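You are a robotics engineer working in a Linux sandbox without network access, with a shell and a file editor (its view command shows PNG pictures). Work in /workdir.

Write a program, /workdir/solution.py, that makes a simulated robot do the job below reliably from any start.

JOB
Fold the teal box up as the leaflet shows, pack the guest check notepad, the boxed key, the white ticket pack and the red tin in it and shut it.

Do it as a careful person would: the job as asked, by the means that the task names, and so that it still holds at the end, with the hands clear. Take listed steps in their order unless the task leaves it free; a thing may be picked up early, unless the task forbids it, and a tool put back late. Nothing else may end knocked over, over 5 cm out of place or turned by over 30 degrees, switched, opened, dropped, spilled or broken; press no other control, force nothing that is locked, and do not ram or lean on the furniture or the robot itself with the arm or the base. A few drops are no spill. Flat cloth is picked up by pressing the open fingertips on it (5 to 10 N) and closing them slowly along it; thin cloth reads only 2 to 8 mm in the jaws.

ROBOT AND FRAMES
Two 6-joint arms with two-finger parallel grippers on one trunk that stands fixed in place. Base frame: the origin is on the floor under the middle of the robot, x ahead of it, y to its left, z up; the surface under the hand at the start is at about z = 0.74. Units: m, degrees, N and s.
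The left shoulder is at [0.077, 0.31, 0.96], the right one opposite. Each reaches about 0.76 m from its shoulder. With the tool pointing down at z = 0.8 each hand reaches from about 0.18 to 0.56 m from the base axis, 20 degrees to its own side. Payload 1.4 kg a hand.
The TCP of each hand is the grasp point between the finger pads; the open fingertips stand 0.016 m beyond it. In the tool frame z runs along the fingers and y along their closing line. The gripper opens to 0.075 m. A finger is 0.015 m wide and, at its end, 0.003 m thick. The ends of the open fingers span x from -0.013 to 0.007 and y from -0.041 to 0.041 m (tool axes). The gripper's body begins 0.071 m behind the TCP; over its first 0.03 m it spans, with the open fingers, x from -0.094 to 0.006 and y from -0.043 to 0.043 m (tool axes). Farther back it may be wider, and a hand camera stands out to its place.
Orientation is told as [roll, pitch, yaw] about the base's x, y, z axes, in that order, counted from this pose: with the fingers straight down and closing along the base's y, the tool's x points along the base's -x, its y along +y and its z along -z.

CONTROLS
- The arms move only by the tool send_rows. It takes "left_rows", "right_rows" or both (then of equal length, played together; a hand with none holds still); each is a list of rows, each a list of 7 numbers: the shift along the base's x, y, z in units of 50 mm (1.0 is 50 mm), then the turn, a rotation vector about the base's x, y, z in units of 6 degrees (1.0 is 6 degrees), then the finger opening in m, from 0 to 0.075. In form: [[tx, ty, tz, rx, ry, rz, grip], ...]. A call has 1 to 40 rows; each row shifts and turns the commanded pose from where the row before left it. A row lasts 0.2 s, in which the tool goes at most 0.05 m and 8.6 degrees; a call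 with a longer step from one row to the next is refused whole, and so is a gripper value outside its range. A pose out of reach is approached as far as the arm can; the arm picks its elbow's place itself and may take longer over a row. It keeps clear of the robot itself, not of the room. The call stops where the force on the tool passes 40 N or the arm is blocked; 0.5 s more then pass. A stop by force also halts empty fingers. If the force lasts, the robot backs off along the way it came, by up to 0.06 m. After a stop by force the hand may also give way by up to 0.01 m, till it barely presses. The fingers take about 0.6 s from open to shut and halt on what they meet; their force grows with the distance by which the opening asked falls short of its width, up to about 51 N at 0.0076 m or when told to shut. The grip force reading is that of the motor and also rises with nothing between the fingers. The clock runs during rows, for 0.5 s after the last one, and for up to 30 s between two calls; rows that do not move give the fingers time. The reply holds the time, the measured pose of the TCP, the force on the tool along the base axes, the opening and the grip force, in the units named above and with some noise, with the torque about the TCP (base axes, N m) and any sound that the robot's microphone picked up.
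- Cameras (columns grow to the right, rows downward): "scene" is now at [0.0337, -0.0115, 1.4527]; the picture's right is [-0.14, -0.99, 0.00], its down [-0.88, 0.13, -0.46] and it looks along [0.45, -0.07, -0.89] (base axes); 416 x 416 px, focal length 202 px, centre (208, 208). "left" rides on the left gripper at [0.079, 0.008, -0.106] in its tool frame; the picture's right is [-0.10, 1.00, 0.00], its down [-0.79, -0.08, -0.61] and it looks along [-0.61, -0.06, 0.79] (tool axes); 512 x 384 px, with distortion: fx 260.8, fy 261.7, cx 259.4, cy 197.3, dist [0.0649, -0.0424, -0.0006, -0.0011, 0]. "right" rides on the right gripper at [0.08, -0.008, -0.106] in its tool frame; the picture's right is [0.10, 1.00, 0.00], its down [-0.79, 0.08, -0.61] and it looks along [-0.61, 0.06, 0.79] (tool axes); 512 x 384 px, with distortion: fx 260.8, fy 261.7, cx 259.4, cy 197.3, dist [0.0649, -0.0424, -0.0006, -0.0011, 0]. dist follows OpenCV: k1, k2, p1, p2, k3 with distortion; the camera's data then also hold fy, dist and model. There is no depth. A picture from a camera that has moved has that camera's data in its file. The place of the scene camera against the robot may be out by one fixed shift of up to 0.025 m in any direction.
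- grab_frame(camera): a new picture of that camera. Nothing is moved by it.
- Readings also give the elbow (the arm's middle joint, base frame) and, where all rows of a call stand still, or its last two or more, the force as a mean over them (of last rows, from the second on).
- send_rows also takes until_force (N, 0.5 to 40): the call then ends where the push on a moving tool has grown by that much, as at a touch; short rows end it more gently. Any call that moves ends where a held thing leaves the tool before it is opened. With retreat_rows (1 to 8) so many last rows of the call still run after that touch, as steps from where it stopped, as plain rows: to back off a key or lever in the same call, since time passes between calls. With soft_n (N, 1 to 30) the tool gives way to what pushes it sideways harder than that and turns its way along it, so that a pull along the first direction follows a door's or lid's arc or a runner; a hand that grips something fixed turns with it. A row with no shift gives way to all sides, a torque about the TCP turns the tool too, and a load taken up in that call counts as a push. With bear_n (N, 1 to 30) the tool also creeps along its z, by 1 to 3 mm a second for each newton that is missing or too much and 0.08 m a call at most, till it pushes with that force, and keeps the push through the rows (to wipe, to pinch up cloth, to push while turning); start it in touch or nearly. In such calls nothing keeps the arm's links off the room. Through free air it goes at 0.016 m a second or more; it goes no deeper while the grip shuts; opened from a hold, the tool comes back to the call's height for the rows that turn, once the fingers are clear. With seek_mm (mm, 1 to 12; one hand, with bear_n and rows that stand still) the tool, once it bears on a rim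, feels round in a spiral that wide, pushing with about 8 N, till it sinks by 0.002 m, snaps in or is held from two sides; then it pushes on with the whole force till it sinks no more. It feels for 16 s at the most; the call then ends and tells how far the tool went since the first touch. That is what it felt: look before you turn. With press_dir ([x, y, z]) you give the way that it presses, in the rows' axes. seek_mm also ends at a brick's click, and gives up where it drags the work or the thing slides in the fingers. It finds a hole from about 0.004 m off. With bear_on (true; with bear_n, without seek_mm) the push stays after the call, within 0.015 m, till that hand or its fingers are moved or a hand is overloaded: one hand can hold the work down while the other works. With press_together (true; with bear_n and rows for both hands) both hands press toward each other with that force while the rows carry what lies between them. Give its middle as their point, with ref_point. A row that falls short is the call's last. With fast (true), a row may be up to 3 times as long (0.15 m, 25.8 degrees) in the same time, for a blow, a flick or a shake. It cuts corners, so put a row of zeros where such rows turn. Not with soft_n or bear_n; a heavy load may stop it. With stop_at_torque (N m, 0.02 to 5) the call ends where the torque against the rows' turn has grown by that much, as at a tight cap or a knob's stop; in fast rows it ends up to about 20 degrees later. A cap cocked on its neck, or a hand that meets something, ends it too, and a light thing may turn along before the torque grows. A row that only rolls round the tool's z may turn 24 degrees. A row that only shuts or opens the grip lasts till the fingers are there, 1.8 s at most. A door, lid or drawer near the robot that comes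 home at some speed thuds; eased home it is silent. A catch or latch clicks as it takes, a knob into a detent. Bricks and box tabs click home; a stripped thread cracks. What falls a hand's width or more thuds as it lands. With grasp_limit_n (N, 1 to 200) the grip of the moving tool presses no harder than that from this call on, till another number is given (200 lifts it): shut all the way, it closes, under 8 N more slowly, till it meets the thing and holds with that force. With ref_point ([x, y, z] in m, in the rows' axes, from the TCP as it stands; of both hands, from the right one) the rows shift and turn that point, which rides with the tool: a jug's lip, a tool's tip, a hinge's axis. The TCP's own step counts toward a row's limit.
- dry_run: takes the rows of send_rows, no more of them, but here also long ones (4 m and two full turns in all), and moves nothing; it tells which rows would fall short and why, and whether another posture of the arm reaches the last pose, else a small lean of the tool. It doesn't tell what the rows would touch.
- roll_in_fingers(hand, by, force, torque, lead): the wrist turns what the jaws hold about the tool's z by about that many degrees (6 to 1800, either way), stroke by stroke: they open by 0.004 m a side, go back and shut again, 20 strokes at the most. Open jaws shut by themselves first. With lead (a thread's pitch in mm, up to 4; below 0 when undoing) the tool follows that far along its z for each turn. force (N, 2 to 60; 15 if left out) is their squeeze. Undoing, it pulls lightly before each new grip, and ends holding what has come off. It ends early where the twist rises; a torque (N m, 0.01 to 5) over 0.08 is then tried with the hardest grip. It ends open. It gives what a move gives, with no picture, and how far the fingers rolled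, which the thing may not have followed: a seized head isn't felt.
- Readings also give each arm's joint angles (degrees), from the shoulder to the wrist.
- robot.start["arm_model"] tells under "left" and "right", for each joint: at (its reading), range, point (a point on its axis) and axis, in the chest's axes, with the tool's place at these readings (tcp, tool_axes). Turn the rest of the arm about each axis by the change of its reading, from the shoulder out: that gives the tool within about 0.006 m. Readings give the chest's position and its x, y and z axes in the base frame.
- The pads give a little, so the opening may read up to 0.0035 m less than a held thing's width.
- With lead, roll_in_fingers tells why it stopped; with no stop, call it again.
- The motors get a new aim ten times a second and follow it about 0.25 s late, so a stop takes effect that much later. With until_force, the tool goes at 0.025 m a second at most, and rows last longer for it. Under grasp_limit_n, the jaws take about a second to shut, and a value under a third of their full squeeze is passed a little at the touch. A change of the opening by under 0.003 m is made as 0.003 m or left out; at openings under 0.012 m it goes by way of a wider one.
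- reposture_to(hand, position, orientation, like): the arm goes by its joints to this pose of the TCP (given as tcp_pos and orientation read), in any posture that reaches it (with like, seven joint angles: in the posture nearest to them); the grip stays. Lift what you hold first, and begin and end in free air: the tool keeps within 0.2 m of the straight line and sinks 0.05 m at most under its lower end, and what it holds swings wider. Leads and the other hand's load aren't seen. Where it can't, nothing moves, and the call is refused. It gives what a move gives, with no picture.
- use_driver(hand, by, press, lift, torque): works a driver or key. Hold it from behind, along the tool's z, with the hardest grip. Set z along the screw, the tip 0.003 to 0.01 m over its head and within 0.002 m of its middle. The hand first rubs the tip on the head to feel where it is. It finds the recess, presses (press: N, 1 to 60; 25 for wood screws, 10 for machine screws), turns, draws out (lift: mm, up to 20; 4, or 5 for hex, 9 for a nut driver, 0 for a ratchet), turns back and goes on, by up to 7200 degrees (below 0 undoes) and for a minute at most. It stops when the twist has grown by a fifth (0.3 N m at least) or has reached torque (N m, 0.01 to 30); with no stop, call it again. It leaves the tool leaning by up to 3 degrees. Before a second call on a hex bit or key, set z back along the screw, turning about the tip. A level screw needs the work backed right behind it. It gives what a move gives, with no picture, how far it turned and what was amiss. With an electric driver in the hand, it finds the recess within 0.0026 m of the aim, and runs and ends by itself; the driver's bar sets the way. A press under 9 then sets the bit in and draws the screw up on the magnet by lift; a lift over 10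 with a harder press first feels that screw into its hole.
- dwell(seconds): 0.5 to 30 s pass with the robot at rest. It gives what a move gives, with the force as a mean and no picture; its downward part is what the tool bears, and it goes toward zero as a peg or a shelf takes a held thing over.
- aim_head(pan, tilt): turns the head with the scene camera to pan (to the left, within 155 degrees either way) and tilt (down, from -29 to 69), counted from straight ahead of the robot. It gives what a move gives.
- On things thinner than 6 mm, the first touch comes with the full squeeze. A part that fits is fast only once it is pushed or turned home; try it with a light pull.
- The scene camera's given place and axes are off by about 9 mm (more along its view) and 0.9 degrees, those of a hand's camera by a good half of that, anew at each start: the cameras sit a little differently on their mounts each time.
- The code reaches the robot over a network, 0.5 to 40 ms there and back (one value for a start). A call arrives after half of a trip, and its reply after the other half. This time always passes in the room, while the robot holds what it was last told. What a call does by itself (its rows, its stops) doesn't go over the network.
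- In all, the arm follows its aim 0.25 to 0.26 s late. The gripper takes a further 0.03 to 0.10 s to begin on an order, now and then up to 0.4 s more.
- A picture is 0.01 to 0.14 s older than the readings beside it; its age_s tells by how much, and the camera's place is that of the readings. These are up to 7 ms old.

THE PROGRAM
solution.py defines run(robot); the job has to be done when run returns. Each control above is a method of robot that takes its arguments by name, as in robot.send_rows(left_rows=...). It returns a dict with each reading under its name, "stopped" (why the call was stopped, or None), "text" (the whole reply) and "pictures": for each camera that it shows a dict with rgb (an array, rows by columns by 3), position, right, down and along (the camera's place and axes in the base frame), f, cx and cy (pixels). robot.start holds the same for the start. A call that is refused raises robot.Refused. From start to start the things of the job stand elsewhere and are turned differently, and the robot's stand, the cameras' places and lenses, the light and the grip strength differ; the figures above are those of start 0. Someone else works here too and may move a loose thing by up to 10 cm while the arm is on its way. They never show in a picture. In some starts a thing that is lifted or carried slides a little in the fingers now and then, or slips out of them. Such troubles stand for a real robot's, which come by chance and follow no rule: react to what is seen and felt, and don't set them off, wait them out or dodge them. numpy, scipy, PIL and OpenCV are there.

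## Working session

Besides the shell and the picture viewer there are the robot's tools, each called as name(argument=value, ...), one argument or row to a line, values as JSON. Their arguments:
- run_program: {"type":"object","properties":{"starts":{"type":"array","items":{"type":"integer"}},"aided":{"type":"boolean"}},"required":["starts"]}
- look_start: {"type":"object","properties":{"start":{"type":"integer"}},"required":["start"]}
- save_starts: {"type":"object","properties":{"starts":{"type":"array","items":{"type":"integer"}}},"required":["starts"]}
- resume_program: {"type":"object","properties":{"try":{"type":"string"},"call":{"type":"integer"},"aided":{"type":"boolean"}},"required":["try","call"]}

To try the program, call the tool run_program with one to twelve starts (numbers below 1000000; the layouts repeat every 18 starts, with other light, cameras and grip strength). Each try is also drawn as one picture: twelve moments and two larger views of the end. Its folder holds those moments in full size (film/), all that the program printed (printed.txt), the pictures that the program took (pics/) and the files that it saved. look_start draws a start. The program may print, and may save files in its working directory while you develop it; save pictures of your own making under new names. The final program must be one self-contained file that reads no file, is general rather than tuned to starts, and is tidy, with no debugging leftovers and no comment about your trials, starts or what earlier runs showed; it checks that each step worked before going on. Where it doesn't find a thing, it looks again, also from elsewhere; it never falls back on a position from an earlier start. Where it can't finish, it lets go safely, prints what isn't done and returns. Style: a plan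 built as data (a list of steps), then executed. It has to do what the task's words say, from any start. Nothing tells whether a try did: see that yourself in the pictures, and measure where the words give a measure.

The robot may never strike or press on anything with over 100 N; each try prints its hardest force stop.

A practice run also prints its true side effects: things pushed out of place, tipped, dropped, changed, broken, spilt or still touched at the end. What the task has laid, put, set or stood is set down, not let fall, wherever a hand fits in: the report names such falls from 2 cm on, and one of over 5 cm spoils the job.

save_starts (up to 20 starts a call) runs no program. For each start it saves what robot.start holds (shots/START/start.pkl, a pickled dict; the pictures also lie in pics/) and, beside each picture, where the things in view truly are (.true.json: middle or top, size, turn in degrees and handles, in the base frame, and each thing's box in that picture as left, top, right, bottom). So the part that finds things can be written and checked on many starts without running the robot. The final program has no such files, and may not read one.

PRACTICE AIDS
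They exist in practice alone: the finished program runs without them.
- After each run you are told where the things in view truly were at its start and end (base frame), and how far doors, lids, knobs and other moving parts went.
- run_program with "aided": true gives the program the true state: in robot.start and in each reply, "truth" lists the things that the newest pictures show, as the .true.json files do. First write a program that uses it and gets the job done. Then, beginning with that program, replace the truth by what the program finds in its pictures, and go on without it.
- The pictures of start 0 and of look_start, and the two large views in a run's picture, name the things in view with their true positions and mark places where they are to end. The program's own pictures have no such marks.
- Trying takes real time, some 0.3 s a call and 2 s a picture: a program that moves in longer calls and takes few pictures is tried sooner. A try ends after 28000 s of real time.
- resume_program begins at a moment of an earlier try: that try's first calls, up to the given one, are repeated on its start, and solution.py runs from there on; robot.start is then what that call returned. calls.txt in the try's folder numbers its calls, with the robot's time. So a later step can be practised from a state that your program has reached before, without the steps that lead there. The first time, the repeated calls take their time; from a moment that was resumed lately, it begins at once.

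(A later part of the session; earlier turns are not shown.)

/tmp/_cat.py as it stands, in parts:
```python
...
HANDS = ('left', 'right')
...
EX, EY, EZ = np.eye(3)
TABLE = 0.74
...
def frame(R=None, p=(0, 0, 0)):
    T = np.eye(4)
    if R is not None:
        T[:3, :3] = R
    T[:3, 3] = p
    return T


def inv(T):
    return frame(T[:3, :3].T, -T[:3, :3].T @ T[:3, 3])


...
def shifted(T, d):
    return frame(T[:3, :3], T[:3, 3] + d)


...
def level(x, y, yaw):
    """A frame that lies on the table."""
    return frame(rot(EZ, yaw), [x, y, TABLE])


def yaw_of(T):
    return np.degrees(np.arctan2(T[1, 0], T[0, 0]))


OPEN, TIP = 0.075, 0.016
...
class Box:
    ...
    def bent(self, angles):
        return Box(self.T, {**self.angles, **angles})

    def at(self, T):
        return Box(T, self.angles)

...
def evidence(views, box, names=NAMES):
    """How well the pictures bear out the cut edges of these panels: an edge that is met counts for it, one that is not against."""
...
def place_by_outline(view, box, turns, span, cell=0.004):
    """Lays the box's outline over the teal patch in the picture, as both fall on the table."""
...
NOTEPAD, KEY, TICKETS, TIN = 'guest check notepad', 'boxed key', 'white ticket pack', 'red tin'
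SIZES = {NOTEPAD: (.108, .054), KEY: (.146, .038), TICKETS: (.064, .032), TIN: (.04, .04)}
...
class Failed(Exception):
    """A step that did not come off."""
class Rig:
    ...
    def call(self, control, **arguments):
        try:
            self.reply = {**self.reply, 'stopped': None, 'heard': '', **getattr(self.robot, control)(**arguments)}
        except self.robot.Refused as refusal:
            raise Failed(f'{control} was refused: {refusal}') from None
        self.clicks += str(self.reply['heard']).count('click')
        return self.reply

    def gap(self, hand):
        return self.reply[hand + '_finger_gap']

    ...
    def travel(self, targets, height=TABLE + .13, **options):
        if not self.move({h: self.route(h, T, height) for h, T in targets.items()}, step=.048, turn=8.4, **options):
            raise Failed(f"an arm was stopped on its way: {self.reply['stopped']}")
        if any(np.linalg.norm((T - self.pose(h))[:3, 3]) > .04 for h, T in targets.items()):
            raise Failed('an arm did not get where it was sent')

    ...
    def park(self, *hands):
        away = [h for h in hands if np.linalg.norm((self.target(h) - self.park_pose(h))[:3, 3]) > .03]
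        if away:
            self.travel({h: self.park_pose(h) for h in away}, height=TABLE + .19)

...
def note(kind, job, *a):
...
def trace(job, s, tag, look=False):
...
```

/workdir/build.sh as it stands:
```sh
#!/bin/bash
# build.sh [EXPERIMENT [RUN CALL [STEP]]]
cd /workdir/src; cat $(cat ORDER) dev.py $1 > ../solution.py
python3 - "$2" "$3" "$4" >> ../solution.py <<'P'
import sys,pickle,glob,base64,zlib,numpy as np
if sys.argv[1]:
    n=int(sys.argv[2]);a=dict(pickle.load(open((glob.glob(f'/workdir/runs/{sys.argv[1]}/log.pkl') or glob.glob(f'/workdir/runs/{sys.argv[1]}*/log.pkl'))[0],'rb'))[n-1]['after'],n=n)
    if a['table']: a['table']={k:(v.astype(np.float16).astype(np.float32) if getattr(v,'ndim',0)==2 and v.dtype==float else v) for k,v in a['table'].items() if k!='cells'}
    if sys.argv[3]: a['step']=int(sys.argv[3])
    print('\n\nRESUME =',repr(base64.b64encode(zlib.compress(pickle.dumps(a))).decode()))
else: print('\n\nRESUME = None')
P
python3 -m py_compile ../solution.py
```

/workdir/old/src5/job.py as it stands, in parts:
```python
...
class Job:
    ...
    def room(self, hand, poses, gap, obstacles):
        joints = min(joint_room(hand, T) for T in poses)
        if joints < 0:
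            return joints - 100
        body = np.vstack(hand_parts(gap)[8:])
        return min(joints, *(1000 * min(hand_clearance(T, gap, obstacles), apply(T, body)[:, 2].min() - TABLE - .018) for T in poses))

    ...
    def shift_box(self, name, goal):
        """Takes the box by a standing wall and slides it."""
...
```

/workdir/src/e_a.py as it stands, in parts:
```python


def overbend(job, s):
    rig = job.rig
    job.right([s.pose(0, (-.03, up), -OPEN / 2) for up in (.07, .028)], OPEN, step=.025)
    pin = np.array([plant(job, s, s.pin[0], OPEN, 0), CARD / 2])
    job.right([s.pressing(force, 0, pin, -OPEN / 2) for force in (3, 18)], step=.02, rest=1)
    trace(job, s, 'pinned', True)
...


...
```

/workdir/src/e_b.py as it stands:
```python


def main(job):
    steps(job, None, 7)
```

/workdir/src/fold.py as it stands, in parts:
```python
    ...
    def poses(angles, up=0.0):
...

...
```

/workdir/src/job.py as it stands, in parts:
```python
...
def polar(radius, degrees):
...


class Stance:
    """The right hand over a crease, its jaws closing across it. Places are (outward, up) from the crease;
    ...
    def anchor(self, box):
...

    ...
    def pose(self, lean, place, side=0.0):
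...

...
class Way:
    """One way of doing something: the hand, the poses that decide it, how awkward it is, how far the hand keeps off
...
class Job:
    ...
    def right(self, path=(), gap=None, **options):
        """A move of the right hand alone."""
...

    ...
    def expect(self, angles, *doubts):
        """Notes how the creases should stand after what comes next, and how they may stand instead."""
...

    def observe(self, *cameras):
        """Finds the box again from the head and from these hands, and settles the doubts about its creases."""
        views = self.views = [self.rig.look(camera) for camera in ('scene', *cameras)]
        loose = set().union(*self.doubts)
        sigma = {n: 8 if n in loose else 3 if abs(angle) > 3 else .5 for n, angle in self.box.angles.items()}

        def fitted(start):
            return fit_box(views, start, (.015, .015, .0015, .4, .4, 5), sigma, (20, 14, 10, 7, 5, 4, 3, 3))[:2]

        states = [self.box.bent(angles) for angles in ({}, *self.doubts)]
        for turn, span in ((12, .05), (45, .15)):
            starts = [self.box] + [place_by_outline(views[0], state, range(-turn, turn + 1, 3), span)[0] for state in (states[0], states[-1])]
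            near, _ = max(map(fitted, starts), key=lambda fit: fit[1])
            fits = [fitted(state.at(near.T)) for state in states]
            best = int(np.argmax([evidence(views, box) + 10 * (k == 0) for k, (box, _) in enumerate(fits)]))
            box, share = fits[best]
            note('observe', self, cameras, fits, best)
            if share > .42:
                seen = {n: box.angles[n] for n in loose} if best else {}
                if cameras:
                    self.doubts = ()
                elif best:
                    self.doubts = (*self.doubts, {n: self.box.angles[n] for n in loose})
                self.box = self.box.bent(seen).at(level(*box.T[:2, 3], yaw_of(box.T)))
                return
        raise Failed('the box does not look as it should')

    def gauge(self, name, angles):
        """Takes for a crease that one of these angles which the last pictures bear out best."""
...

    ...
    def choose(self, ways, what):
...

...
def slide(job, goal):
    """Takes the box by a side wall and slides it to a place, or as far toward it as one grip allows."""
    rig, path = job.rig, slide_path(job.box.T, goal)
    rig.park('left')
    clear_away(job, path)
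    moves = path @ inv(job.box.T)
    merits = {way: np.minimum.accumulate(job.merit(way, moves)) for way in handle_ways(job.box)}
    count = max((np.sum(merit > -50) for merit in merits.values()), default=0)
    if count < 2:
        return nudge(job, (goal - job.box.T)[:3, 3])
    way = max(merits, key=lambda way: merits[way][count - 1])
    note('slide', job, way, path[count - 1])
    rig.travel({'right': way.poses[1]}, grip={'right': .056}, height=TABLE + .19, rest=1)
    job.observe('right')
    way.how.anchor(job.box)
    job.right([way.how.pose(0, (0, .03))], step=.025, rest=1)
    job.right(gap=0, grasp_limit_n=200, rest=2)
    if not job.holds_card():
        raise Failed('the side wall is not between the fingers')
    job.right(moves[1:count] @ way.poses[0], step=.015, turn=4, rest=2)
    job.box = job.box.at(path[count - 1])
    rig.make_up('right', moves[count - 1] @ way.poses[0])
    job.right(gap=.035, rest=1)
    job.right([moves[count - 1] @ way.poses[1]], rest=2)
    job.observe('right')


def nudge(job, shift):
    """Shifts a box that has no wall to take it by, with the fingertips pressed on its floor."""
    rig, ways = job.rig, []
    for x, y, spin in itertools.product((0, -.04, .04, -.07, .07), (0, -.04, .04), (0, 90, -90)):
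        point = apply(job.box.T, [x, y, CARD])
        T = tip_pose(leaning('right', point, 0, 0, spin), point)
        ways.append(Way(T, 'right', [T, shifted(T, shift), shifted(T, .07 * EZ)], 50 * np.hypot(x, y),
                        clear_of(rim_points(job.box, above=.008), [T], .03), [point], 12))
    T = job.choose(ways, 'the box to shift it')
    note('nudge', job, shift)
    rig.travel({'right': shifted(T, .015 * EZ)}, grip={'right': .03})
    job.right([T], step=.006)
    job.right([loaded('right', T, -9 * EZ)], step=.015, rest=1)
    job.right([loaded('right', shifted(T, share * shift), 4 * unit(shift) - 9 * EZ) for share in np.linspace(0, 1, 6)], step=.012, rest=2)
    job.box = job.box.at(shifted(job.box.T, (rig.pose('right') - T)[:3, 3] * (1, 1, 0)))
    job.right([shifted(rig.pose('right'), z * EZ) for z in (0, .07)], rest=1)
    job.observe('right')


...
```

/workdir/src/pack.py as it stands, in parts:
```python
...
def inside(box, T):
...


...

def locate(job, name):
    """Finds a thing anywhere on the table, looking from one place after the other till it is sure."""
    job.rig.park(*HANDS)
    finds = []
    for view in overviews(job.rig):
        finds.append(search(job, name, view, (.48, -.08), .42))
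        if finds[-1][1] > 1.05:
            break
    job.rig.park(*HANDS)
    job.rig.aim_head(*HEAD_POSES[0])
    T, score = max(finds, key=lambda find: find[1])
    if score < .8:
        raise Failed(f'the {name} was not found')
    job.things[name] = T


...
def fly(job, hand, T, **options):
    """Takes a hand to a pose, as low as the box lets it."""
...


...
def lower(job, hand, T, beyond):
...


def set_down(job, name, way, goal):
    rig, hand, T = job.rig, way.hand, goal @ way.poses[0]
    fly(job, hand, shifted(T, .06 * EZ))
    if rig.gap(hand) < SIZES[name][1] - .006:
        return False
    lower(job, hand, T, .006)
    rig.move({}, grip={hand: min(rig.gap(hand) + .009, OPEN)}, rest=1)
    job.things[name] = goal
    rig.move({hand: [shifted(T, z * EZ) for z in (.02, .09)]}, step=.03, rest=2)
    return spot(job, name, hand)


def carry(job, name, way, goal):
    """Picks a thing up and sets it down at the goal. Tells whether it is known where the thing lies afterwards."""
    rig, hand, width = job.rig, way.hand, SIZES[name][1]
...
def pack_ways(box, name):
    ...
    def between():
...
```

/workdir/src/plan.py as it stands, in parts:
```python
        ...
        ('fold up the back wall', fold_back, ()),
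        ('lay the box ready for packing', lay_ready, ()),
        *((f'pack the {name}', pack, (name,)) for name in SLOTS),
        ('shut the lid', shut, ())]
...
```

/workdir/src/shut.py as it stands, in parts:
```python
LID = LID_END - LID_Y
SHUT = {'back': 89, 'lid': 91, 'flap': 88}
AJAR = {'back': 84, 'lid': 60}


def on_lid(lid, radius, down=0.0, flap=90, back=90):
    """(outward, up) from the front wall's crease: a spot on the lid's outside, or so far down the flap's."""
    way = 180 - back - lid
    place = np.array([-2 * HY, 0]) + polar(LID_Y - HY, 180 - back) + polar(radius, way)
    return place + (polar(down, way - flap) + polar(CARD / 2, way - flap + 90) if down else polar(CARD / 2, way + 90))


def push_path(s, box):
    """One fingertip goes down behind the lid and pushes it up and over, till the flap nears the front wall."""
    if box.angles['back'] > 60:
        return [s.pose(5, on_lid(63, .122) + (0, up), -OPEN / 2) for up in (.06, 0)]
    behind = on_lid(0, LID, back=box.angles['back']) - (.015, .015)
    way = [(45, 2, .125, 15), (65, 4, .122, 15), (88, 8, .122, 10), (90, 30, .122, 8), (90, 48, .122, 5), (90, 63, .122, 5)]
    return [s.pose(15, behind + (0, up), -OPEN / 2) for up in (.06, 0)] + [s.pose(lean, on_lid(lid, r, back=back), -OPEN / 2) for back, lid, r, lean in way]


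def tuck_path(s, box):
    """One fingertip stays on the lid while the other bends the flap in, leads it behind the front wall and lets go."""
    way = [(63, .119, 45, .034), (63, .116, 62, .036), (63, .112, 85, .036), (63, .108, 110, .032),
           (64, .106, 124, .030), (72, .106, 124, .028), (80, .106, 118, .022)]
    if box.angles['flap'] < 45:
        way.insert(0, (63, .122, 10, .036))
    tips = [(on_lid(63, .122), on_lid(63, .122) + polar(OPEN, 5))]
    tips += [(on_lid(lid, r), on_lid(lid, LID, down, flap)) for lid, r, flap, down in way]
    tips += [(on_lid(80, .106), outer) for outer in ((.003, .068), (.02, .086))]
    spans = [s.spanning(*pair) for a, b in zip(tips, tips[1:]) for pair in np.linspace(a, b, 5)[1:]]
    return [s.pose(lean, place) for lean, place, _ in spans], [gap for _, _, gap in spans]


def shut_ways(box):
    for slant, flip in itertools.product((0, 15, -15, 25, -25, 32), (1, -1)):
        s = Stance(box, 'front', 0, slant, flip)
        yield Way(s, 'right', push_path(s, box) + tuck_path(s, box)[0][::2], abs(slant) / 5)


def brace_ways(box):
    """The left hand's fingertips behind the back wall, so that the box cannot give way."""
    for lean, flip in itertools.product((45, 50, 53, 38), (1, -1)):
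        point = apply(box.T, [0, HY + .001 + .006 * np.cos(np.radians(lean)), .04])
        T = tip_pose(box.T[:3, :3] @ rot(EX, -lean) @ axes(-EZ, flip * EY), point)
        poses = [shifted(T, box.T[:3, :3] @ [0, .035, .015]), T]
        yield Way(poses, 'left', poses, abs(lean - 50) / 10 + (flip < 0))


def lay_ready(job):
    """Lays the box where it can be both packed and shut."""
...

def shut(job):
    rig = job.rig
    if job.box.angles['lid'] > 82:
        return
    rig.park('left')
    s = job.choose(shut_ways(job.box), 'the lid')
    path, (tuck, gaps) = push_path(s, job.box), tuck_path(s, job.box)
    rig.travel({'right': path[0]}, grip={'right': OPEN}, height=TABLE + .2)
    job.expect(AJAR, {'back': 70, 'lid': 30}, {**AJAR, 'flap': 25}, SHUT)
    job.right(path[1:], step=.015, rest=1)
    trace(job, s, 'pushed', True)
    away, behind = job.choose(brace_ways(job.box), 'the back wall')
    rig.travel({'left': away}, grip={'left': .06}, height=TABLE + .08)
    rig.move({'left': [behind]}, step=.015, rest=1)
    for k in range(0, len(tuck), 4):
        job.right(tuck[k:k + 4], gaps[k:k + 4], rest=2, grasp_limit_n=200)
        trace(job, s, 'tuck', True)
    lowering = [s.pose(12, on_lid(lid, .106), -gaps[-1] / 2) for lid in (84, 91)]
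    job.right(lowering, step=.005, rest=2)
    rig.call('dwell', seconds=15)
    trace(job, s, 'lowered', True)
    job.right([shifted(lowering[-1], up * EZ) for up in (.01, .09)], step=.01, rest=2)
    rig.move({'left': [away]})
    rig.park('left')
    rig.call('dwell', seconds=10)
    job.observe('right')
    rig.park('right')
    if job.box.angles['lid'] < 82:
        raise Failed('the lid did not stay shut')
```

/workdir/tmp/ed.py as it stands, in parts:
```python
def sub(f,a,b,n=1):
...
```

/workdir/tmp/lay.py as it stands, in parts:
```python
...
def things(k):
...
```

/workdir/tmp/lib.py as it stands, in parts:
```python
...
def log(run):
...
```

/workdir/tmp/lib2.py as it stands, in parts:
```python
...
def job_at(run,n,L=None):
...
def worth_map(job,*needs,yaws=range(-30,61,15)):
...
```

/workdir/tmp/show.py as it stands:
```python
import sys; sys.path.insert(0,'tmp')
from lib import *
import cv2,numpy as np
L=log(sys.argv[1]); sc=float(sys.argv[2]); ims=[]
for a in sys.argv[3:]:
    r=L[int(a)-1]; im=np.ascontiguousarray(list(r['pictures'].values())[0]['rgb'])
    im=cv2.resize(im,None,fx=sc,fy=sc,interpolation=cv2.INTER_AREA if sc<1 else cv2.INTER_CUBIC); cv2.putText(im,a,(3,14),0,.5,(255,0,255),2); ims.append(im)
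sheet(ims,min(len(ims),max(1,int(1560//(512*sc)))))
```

```bash
cd /workdir; python3 - <<'E'
import sys; sys.path.insert(0,'tmp')
from lib import *
L=log('068_start25')
for n in range(843,892):
    r=L[n-1]
    if r['control']=='grab_frame':
        T=r['true']; print(n,r['args']['camera'],T['teal box']['centre'],T['teal box']['yaw'],T['guest check notepad']['centre'],T['guest check notepad']['yaw'])
    elif 858<n<886: print('   ',n,[s for s in r['stack'] if s not in('send','move')][:2],r['right_tcp_pos'],r['right_orientation'],r['right_contact_force'],r['right_finger_gap'])
E
python3 tmp/show.py 068_start25 1.0 845 870 872 885 890 968
```

```text
844 scene [0.4, -0.362, 0.741] 26.0 [0.532, 0.193, 0.748] 155.0
845 scene [0.4, -0.361, 0.741] 26.0 [0.532, 0.193, 0.748] 155.0
847 left [0.399, -0.358, 0.741] 29.0 [0.532, 0.193, 0.748] 155.0
857 left [0.397, -0.35, 0.741] 34.0 [0.444, -0.014, 0.748] 119.0
    859 ['travel', 'fly'] [0.4445, -0.0199, 0.8246] [0.8, -7.9, 28.0] [-1.0, 0.4, -0.1] 0.0749
860 right [0.396, -0.344, 0.741] 39.0 [0.444, -0.014, 0.748] 119.0
    861 ['carry', 'shift_thing'] [0.4429, -0.0211, 0.8127] [0.7, -7.3, 28.0] [0.3, -0.6, 0.0] 0.0749
    862 ['lower', 'carry'] [0.4425, -0.0196, 0.7779] [0.7, -7.4, 28.0] [-3.4, -2.9, 0.3] 0.0749
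    863 ['lower', 'carry'] [0.4421, -0.0207, 0.7608] [0.7, -7.3, 27.9] [-1.3, -1.8, 0.5] 0.0749
    864 ['carry', 'shift_thing'] [0.442, -0.0211, 0.7584] [0.7, -7.4, 27.7] [0.1, -0.4, 0.0] 0.0536
    865 ['travel', 'fly'] [0.3825, -0.3344, 0.8213] [1.7, -8.1, 25.9] [-0.4, 0.0, -0.2] 0.0536
    866 ['lower', 'set_down'] [0.3849, -0.3348, 0.7764] [1.7, -8.1, 25.8] [-0.4, -0.5, -0.3] 0.0536
    867 ['lower', 'set_down'] [0.3833, -0.3342, 0.759] [1.7, -8.2, 25.9] [-0.6, -0.4, 1.6] 0.0536
    868 ['set_down', 'carry'] [0.3837, -0.3337, 0.759] [1.8, -8.4, 25.9] [0.3, -0.4, 0.8] 0.0624
    869 ['set_down', 'carry'] [0.383, -0.3331, 0.8526] [2.1, -7.9, 25.7] [0.7, 0.6, -0.9] 0.0624
870 right [0.399, -0.34, 0.741] 39.0 [0.388, -0.333, 0.75] 117.0
    871 ['travel', 'park'] [0.235, -0.4469, 1.0012] [1.3, 2.5, -32.1] [-1.4, 1.9, -2.3] 0.0624
872 scene [0.399, -0.34, 0.741] 39.0 [0.388, -0.333, 0.75] 117.0
873 scene [0.399, -0.34, 0.741] 39.0 [0.388, -0.333, 0.75] 117.0
    874 ['travel', 'fly'] [0.4506, 0.0843, 0.8189] [0.1, -27.3, 22.1] [-0.2, 0.2, -0.1] 0.0624
875 right [0.399, -0.34, 0.741] 39.0 [0.388, -0.333, 0.75] 117.0
    876 ['carry', 'shift_thing'] [0.4504, 0.0836, 0.8101] [0.3, -27.5, 20.2] [0.0, 0.4, -0.2] 0.0624
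    877 ['lower', 'carry'] [0.4501, 0.0846, 0.7751] [0.3, -27.5, 20.2] [-1.3, -0.3, 0.7] 0.0624
    878 ['lower', 'carry'] [0.4501, 0.0847, 0.7564] [0.3, -27.4, 20.3] [0.3, -0.4, 0.4] 0.0624
    879 ['carry', 'shift_thing'] [0.4509, 0.0854, 0.7546] [0.0, -27.7, 20.0] [-1.8, -1.1, 0.2] 0.0377
    880 ['travel', 'fly'] [0.4101, -0.3633, 0.8234] [3.2, -29.0, 37.6] [0.6, -0.7, -0.1] 0.0377
    881 ['lower', 'set_down'] [0.4104, -0.3637, 0.7786] [3.2, -29.0, 37.5] [0.7, 0.0, 1.4] 0.0377
    882 ['lower', 'set_down'] [0.4129, -0.3628, 0.7718] [3.5, -29.8, 37.3] [-4.2, -1.0, 11.4] 0.0377
    883 ['set_down', 'carry'] [0.4222, -0.3647, 0.7717] [1.8, -31.2, 38.1] [-2.7, -1.1, 10.0] 0.0465
    884 ['set_down', 'carry'] [0.4107, -0.3626, 0.8495] [3.7, -29.4, 37.3] [0.6, -0.1, -0.5] 0.0465
885 right [0.407, -0.34, 0.741] 40.0 [0.392, -0.329, 0.75] 119.0
889 scene [0.407, -0.339, 0.741] 40.0 [0.392, -0.329, 0.75] 119.0
890 scene [0.407, -0.339, 0.741] 40.0 [0.392, -0.329, 0.75] 119.0
891 scene [0.407, -0.339, 0.741] 40.0 [0.392, -0.329, 0.75] 119.0
```

View /workdir/tmp/a.png

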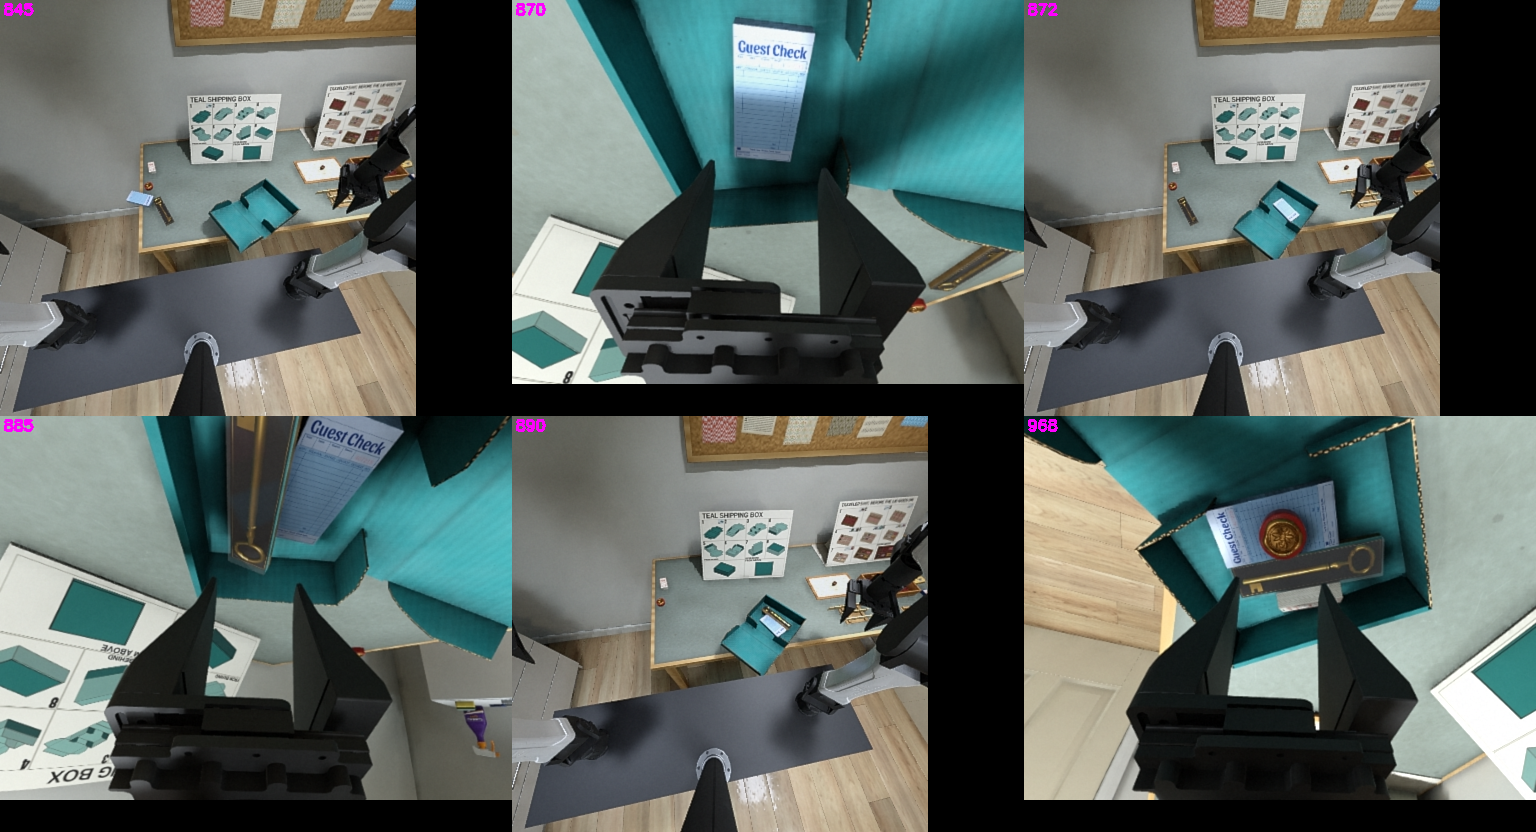

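```bash
cd /workdir; python3 - <<'E'
import sys; sys.path.insert(0,'tmp')
from ed import *
sub('job.py','''    def observe(self''','''    def shift_box(self, T):
        """Notes a new place of the box, and so of what is in it."""
        move = T @ inv(self.box.T)
        self.things = {name: move @ place if inside(self.box, place) else place for name, place in self.things.items()}
        self.box = self.box.at(T)

    def observe(self''')
between('job.py','            starts = [self.box] + [place','            note(','''            found = [max(fitted(state), fitted(place_by_outline(views[0], state, range(-turn, turn + 1, 3), span)[0]), key=lambda fit: fit[1])
                     for state in states]
            near = max(found, key=lambda fit: fit[1])[0]
            fits = [max(fit, fitted(state.at(near.T)), key=lambda fit: fit[1]) for state, fit in zip(states, found)]
            best = int(np.argmax([evidence(views, box) + 10 * (k == 0) for k, (box, _) in enumerate(fits)]))
            box, share = fits[best]
''')
sub('job.py','''                self.box = self.box.bent(seen).at(level(*box.T[:2, 3], yaw_of(box.T)))
                return
''','''                self.box = self.box.bent(seen)
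                return self.shift_box(level(*box.T[:2, 3], yaw_of(box.T)))
''')
sub('job.py','job.box = job.box.at(path[count - 1])','job.shift_box(path[count - 1])')
sub('job.py',"job.box = job.box.at(shifted(job.box.T, (rig.pose('right') - T)[:3, 3] * (1, 1, 0)))","job.shift_box(shifted(job.box.T, (rig.pose('right') - T)[:3, 3] * (1, 1, 0)))")

between('pack.py','def set_down','    lower(job, hand, T, .006)','''def set_down(job, name, way, goal):
    rig, hand = job.rig, way.hand
    fly(job, hand, goal @ way.poses[1])
    if inside(job.box, goal):
        slot = inv(job.box.T) @ goal
        job.observe(hand)
        goal = job.box.T @ slot
        if rig.room(hand, goal @ way.poses).min() < 0:
            raise Failed('the box is no longer within reach')
        fly(job, hand, goal @ way.poses[1])
    if rig.gap(hand) < SIZES[name][1] - .006:
        return False
    T = goal @ way.poses[0]
''')
sub('pack.py','''    locate(job, name)
    job.observe()
    for _ in range(8):''','''    job.rig.park(*HANDS)
    job.observe()
    lay_ready(job)
    locate(job, name)
    for _ in range(8):''')
sub('plan.py',"""        ('lay the box ready for packing', lay_ready, ()),
""","")

between('shut.py','SHUT =','def on_lid','''SHUT = {'back': 89, 'lid': 91, 'flap': 88}
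PUSHED = {'back': 88, 'lid': 62}

# How the lid may stand once it has been pushed at and let go.
AJAR = {'back': 84, 'lid': 60}, {'back': 70, 'lid': 50}, {'back': 53, 'lid': 50}, {'back': 50, 'lid': 30}, {'back': 42, 'lid': 5}


''')
between('shut.py','def push_path','def tuck_path','''def push_path(s, box, scoop):
    """One finger goes behind the lid's end and pushes it up and over, till the flap nears the front wall."""
    def behind(back, lid, off=0.0):
        lean = np.interp(back + lid, (25, 95, 150), (scoop, 10, 5))
        slope = min(180 - back - lid, 90 + lean)
        return s.pose(lean, on_lid(lid, LID, back=back) - polar(.02, slope) + polar(off, slope + 90), -OPEN / 2)

    start = box.angles['back'], box.angles['lid']
    upright = 88, max(start[1], 8)
    states = np.vstack([np.linspace(start, upright, 5), np.linspace(upright, (90, 63), 4)[1:]])
    return [behind(*start, .018) @ frame(None, -back * EZ) for back in (.075, 0)] + [behind(*state) for state in states]


''')
between('shut.py','def shut_ways','def brace_ways','''def shut_ways(box):
    for slant, flip in itertools.product((0, 15, -15, 25, -25, 32), (1, -1)):
        s = Stance(box, 'front', 0, slant, flip)
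        tuck = tuck_path(s, box)[0][::2]
        for scoop in (30, 20):
            yield Way((s, scoop), 'right', push_path(s, box, scoop) + tuck, abs(slant) / 5 + (30 - scoop) / 5)


''')
between('shut.py','def shut(job)',None,'''def push_lid(job):
    """Ends with a fingertip on the lid, which stands two thirds shut. Gives the hand's stance."""
    rig = job.rig
    s, scoop = job.choose(shut_ways(job.box), 'the lid')
    rig.travel({'right': push_path(s, job.box, scoop)[0]}, grip={'right': OPEN}, height=TABLE + .25, rest=2)
    job.observe('right')
    if job.box.angles['lid'] < 10:
        job.gauge('back', np.arange(14, 56, 2))
    s.anchor(job.box)
    path, before = push_path(s, job.box, scoop), {name: job.box.angles[name] for name in PUSHED}
    job.expect(PUSHED, before, *AJAR[2:])
    job.right(path, step=.015, rest=2)
    trace(job, s, 'pushed', True)
    job.observe('right')
    job.expect({}, before, *AJAR, {**AJAR[0], 'flap': 25}, SHUT)
    if job.box.angles['back'] < 75:
        raise Failed('the lid did not come up with the finger')
    s.anchor(job.box)
    return s


def shut(job):
    """Pushes the lid over, tucks its flap in behind the front wall and lowers it."""
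    rig = job.rig
    rig.park(*HANDS)
    job.observe()
    if job.box.angles['lid'] > 82:
        return
    lay_ready(job)
    s = push_lid(job)
    away, behind = job.choose(brace_ways(job.box), 'the back wall')
    rig.travel({'left': away}, grip={'left': .06}, height=TABLE + .08)
    rig.move({'left': [behind]}, step=.015, rest=1)
    tuck, gaps = tuck_path(s, job.box)
    for k in range(0, len(tuck), 4):
        job.right(tuck[k:k + 4], gaps[k:k + 4], rest=2, grasp_limit_n=200)
        trace(job, s, 'tuck', True)
    lowering = [s.pose(12, on_lid(lid, .106), -gaps[-1] / 2) for lid in (84, 91)]
    job.right(lowering, step=.005, rest=2)
    rig.call('dwell', seconds=15)
    trace(job, s, 'lowered', True)
    job.right([shifted(lowering[-1], up * EZ) for up in (.01, .09)], step=.01, rest=2)
    rig.move({'left': [away]})
    rig.park('left')
    rig.call('dwell', seconds=10)
    job.observe('right')
    rig.park('right')
    if job.box.angles['lid'] < 82:
        raise Failed('the lid did not stay shut')
''')
E
rm src/e_a.py src/e_b.py; python3 tmp/undefined.py; ./build.sh ""; cat > tmp/x.py <<'E'
from lib2 import *
import time
job=job_at('068_start25',842); t=time.time()
worth_map(job,pack_ways(job.box,KEY),shut_ways(job.box),brace_ways(job.box),yaws=range(-15,46,15)); print(time.time()-t, job.rig.table.front)
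E
cd tmp; python3 x.py
```

```text
undefined set()
unused ['run', 'run'] twice {'run'}
     yaw -15                 | yaw 0                   | yaw 15                  | yaw 30                  | yaw 45                 
0.56  .  .  .  .  .  .  .  . |  .  .  .  .  .  .  .  . |  .  .  .  .  .  6  5  1 |  .  .  .  .  .  2  4 -3 |  .  .  .  .  .  .  .  .
0.54  .  .  .  .  .  .  .  . |  .  .  .  .  .  .  .  . |  .  .  .  .  .  7  6  3 |  .  .  .  .  3  5  6  6 |  .  .  .  .  .  .  . -9
0.52  .  .  .  .  .  .  .  . |  .  .  .  .  .  .  .  . |  .  .  .  .  7  7  6  4 |  .  .  . -1  5  6  6  7 |  .  .  .  .  . -9  2  3
0.50  .  .  .  .  .  .  .  . |  .  .  .  .  .  3 -3  . |  .  .  .  .  7  7  6  4 |  .  .  .  5  6  7  7  7 |  .  .  .  . -9  3  5  6
0.48  .  .  .  .  .  .  .  . |  .  .  .  .  1  4  1  . |  .  .  .  8  9  7  6  5 |  .  .  .  6  7  7  8  7 |  .  .  .  .  0  6  5  5
0.46  .  .  .  .  .  .  .  . |  .  .  .  .  6  4  2  . |  .  .  .  9  9  7  7  6 |  .  .  0  7  7  9  9  7 |  .  .  .  . -3  6  5  5
0.44  .  .  .  .  .  .  .  . |  .  .  .  3  6  5  3 -9 |  .  .  2  9  9  7  7  6 |  .  .  6  7  9  9  9  7 |  .  .  .  .  4  5  5  6
0.42  .  .  .  .  . -9  .  . |  .  .  .  7  6  6  4 -6 |  .  .  8  9  9  7  7  5 |  .  .  7  7  9  9  9  7 |  .  .  .  . -0  3  7  4
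0.40  .  .  .  .  4 -4  .  . |  .  .  .  7  6  6  4 -3 |  .  .  9  9  9  7  7  5 |  .  .  7  9  9  9  7  7 |  .  .  .  .  .  .  .  .
0.38  .  .  .  .  4 -1  .  . |  .  .  8  7  7  6  4 -1 |  . -6  9  9  9  7  7  5 |  . -1  6  9  9  7  6  4 |  .  .  .  .  .  .  .  .
0.36  .  .  .  5  4  2  .  . |  .  .  9  7  7  5  4 -0 |  .  6  9 10  9  7  7  3 |  .  .  6  7  9 10  4  2 |  .  .  .  .  .  .  .  .
0.34  .  .  .  3 -1 -5  .  . |  .  .  9  7  7  5  4  0 |  .  6 10 10  9  7  7  0 |  .  .  4  6  8 10  5  . |  .  .  .  .  .  .  .  .
0.32  .  .  3  5 -1 -2  .  . |  .  7  9  7  7  3 -1 -8 |  .  5  8 10  9  7  6  0 |  .  .  .  .  .  .  .  . |  .  .  .  .  .  .  .  .
0.30  .  .  7  6  0 -6  .  . |  .  7  9  7  7  4 -1 -7 |  .  4  6  8  7  6  3  0 |  .  .  .  .  .  .  .  . |  .  .  .  .  .  .  .  .
0.28  .  .  7  7  1  .  .  . |  .  6 10  7  7  4 -3 -6 |  .  .  .  .  .  .  .  . |  .  .  .  .  .  .  .  . |  .  .  .  .  .  .  .  .
2.35990571975708 0.305
```

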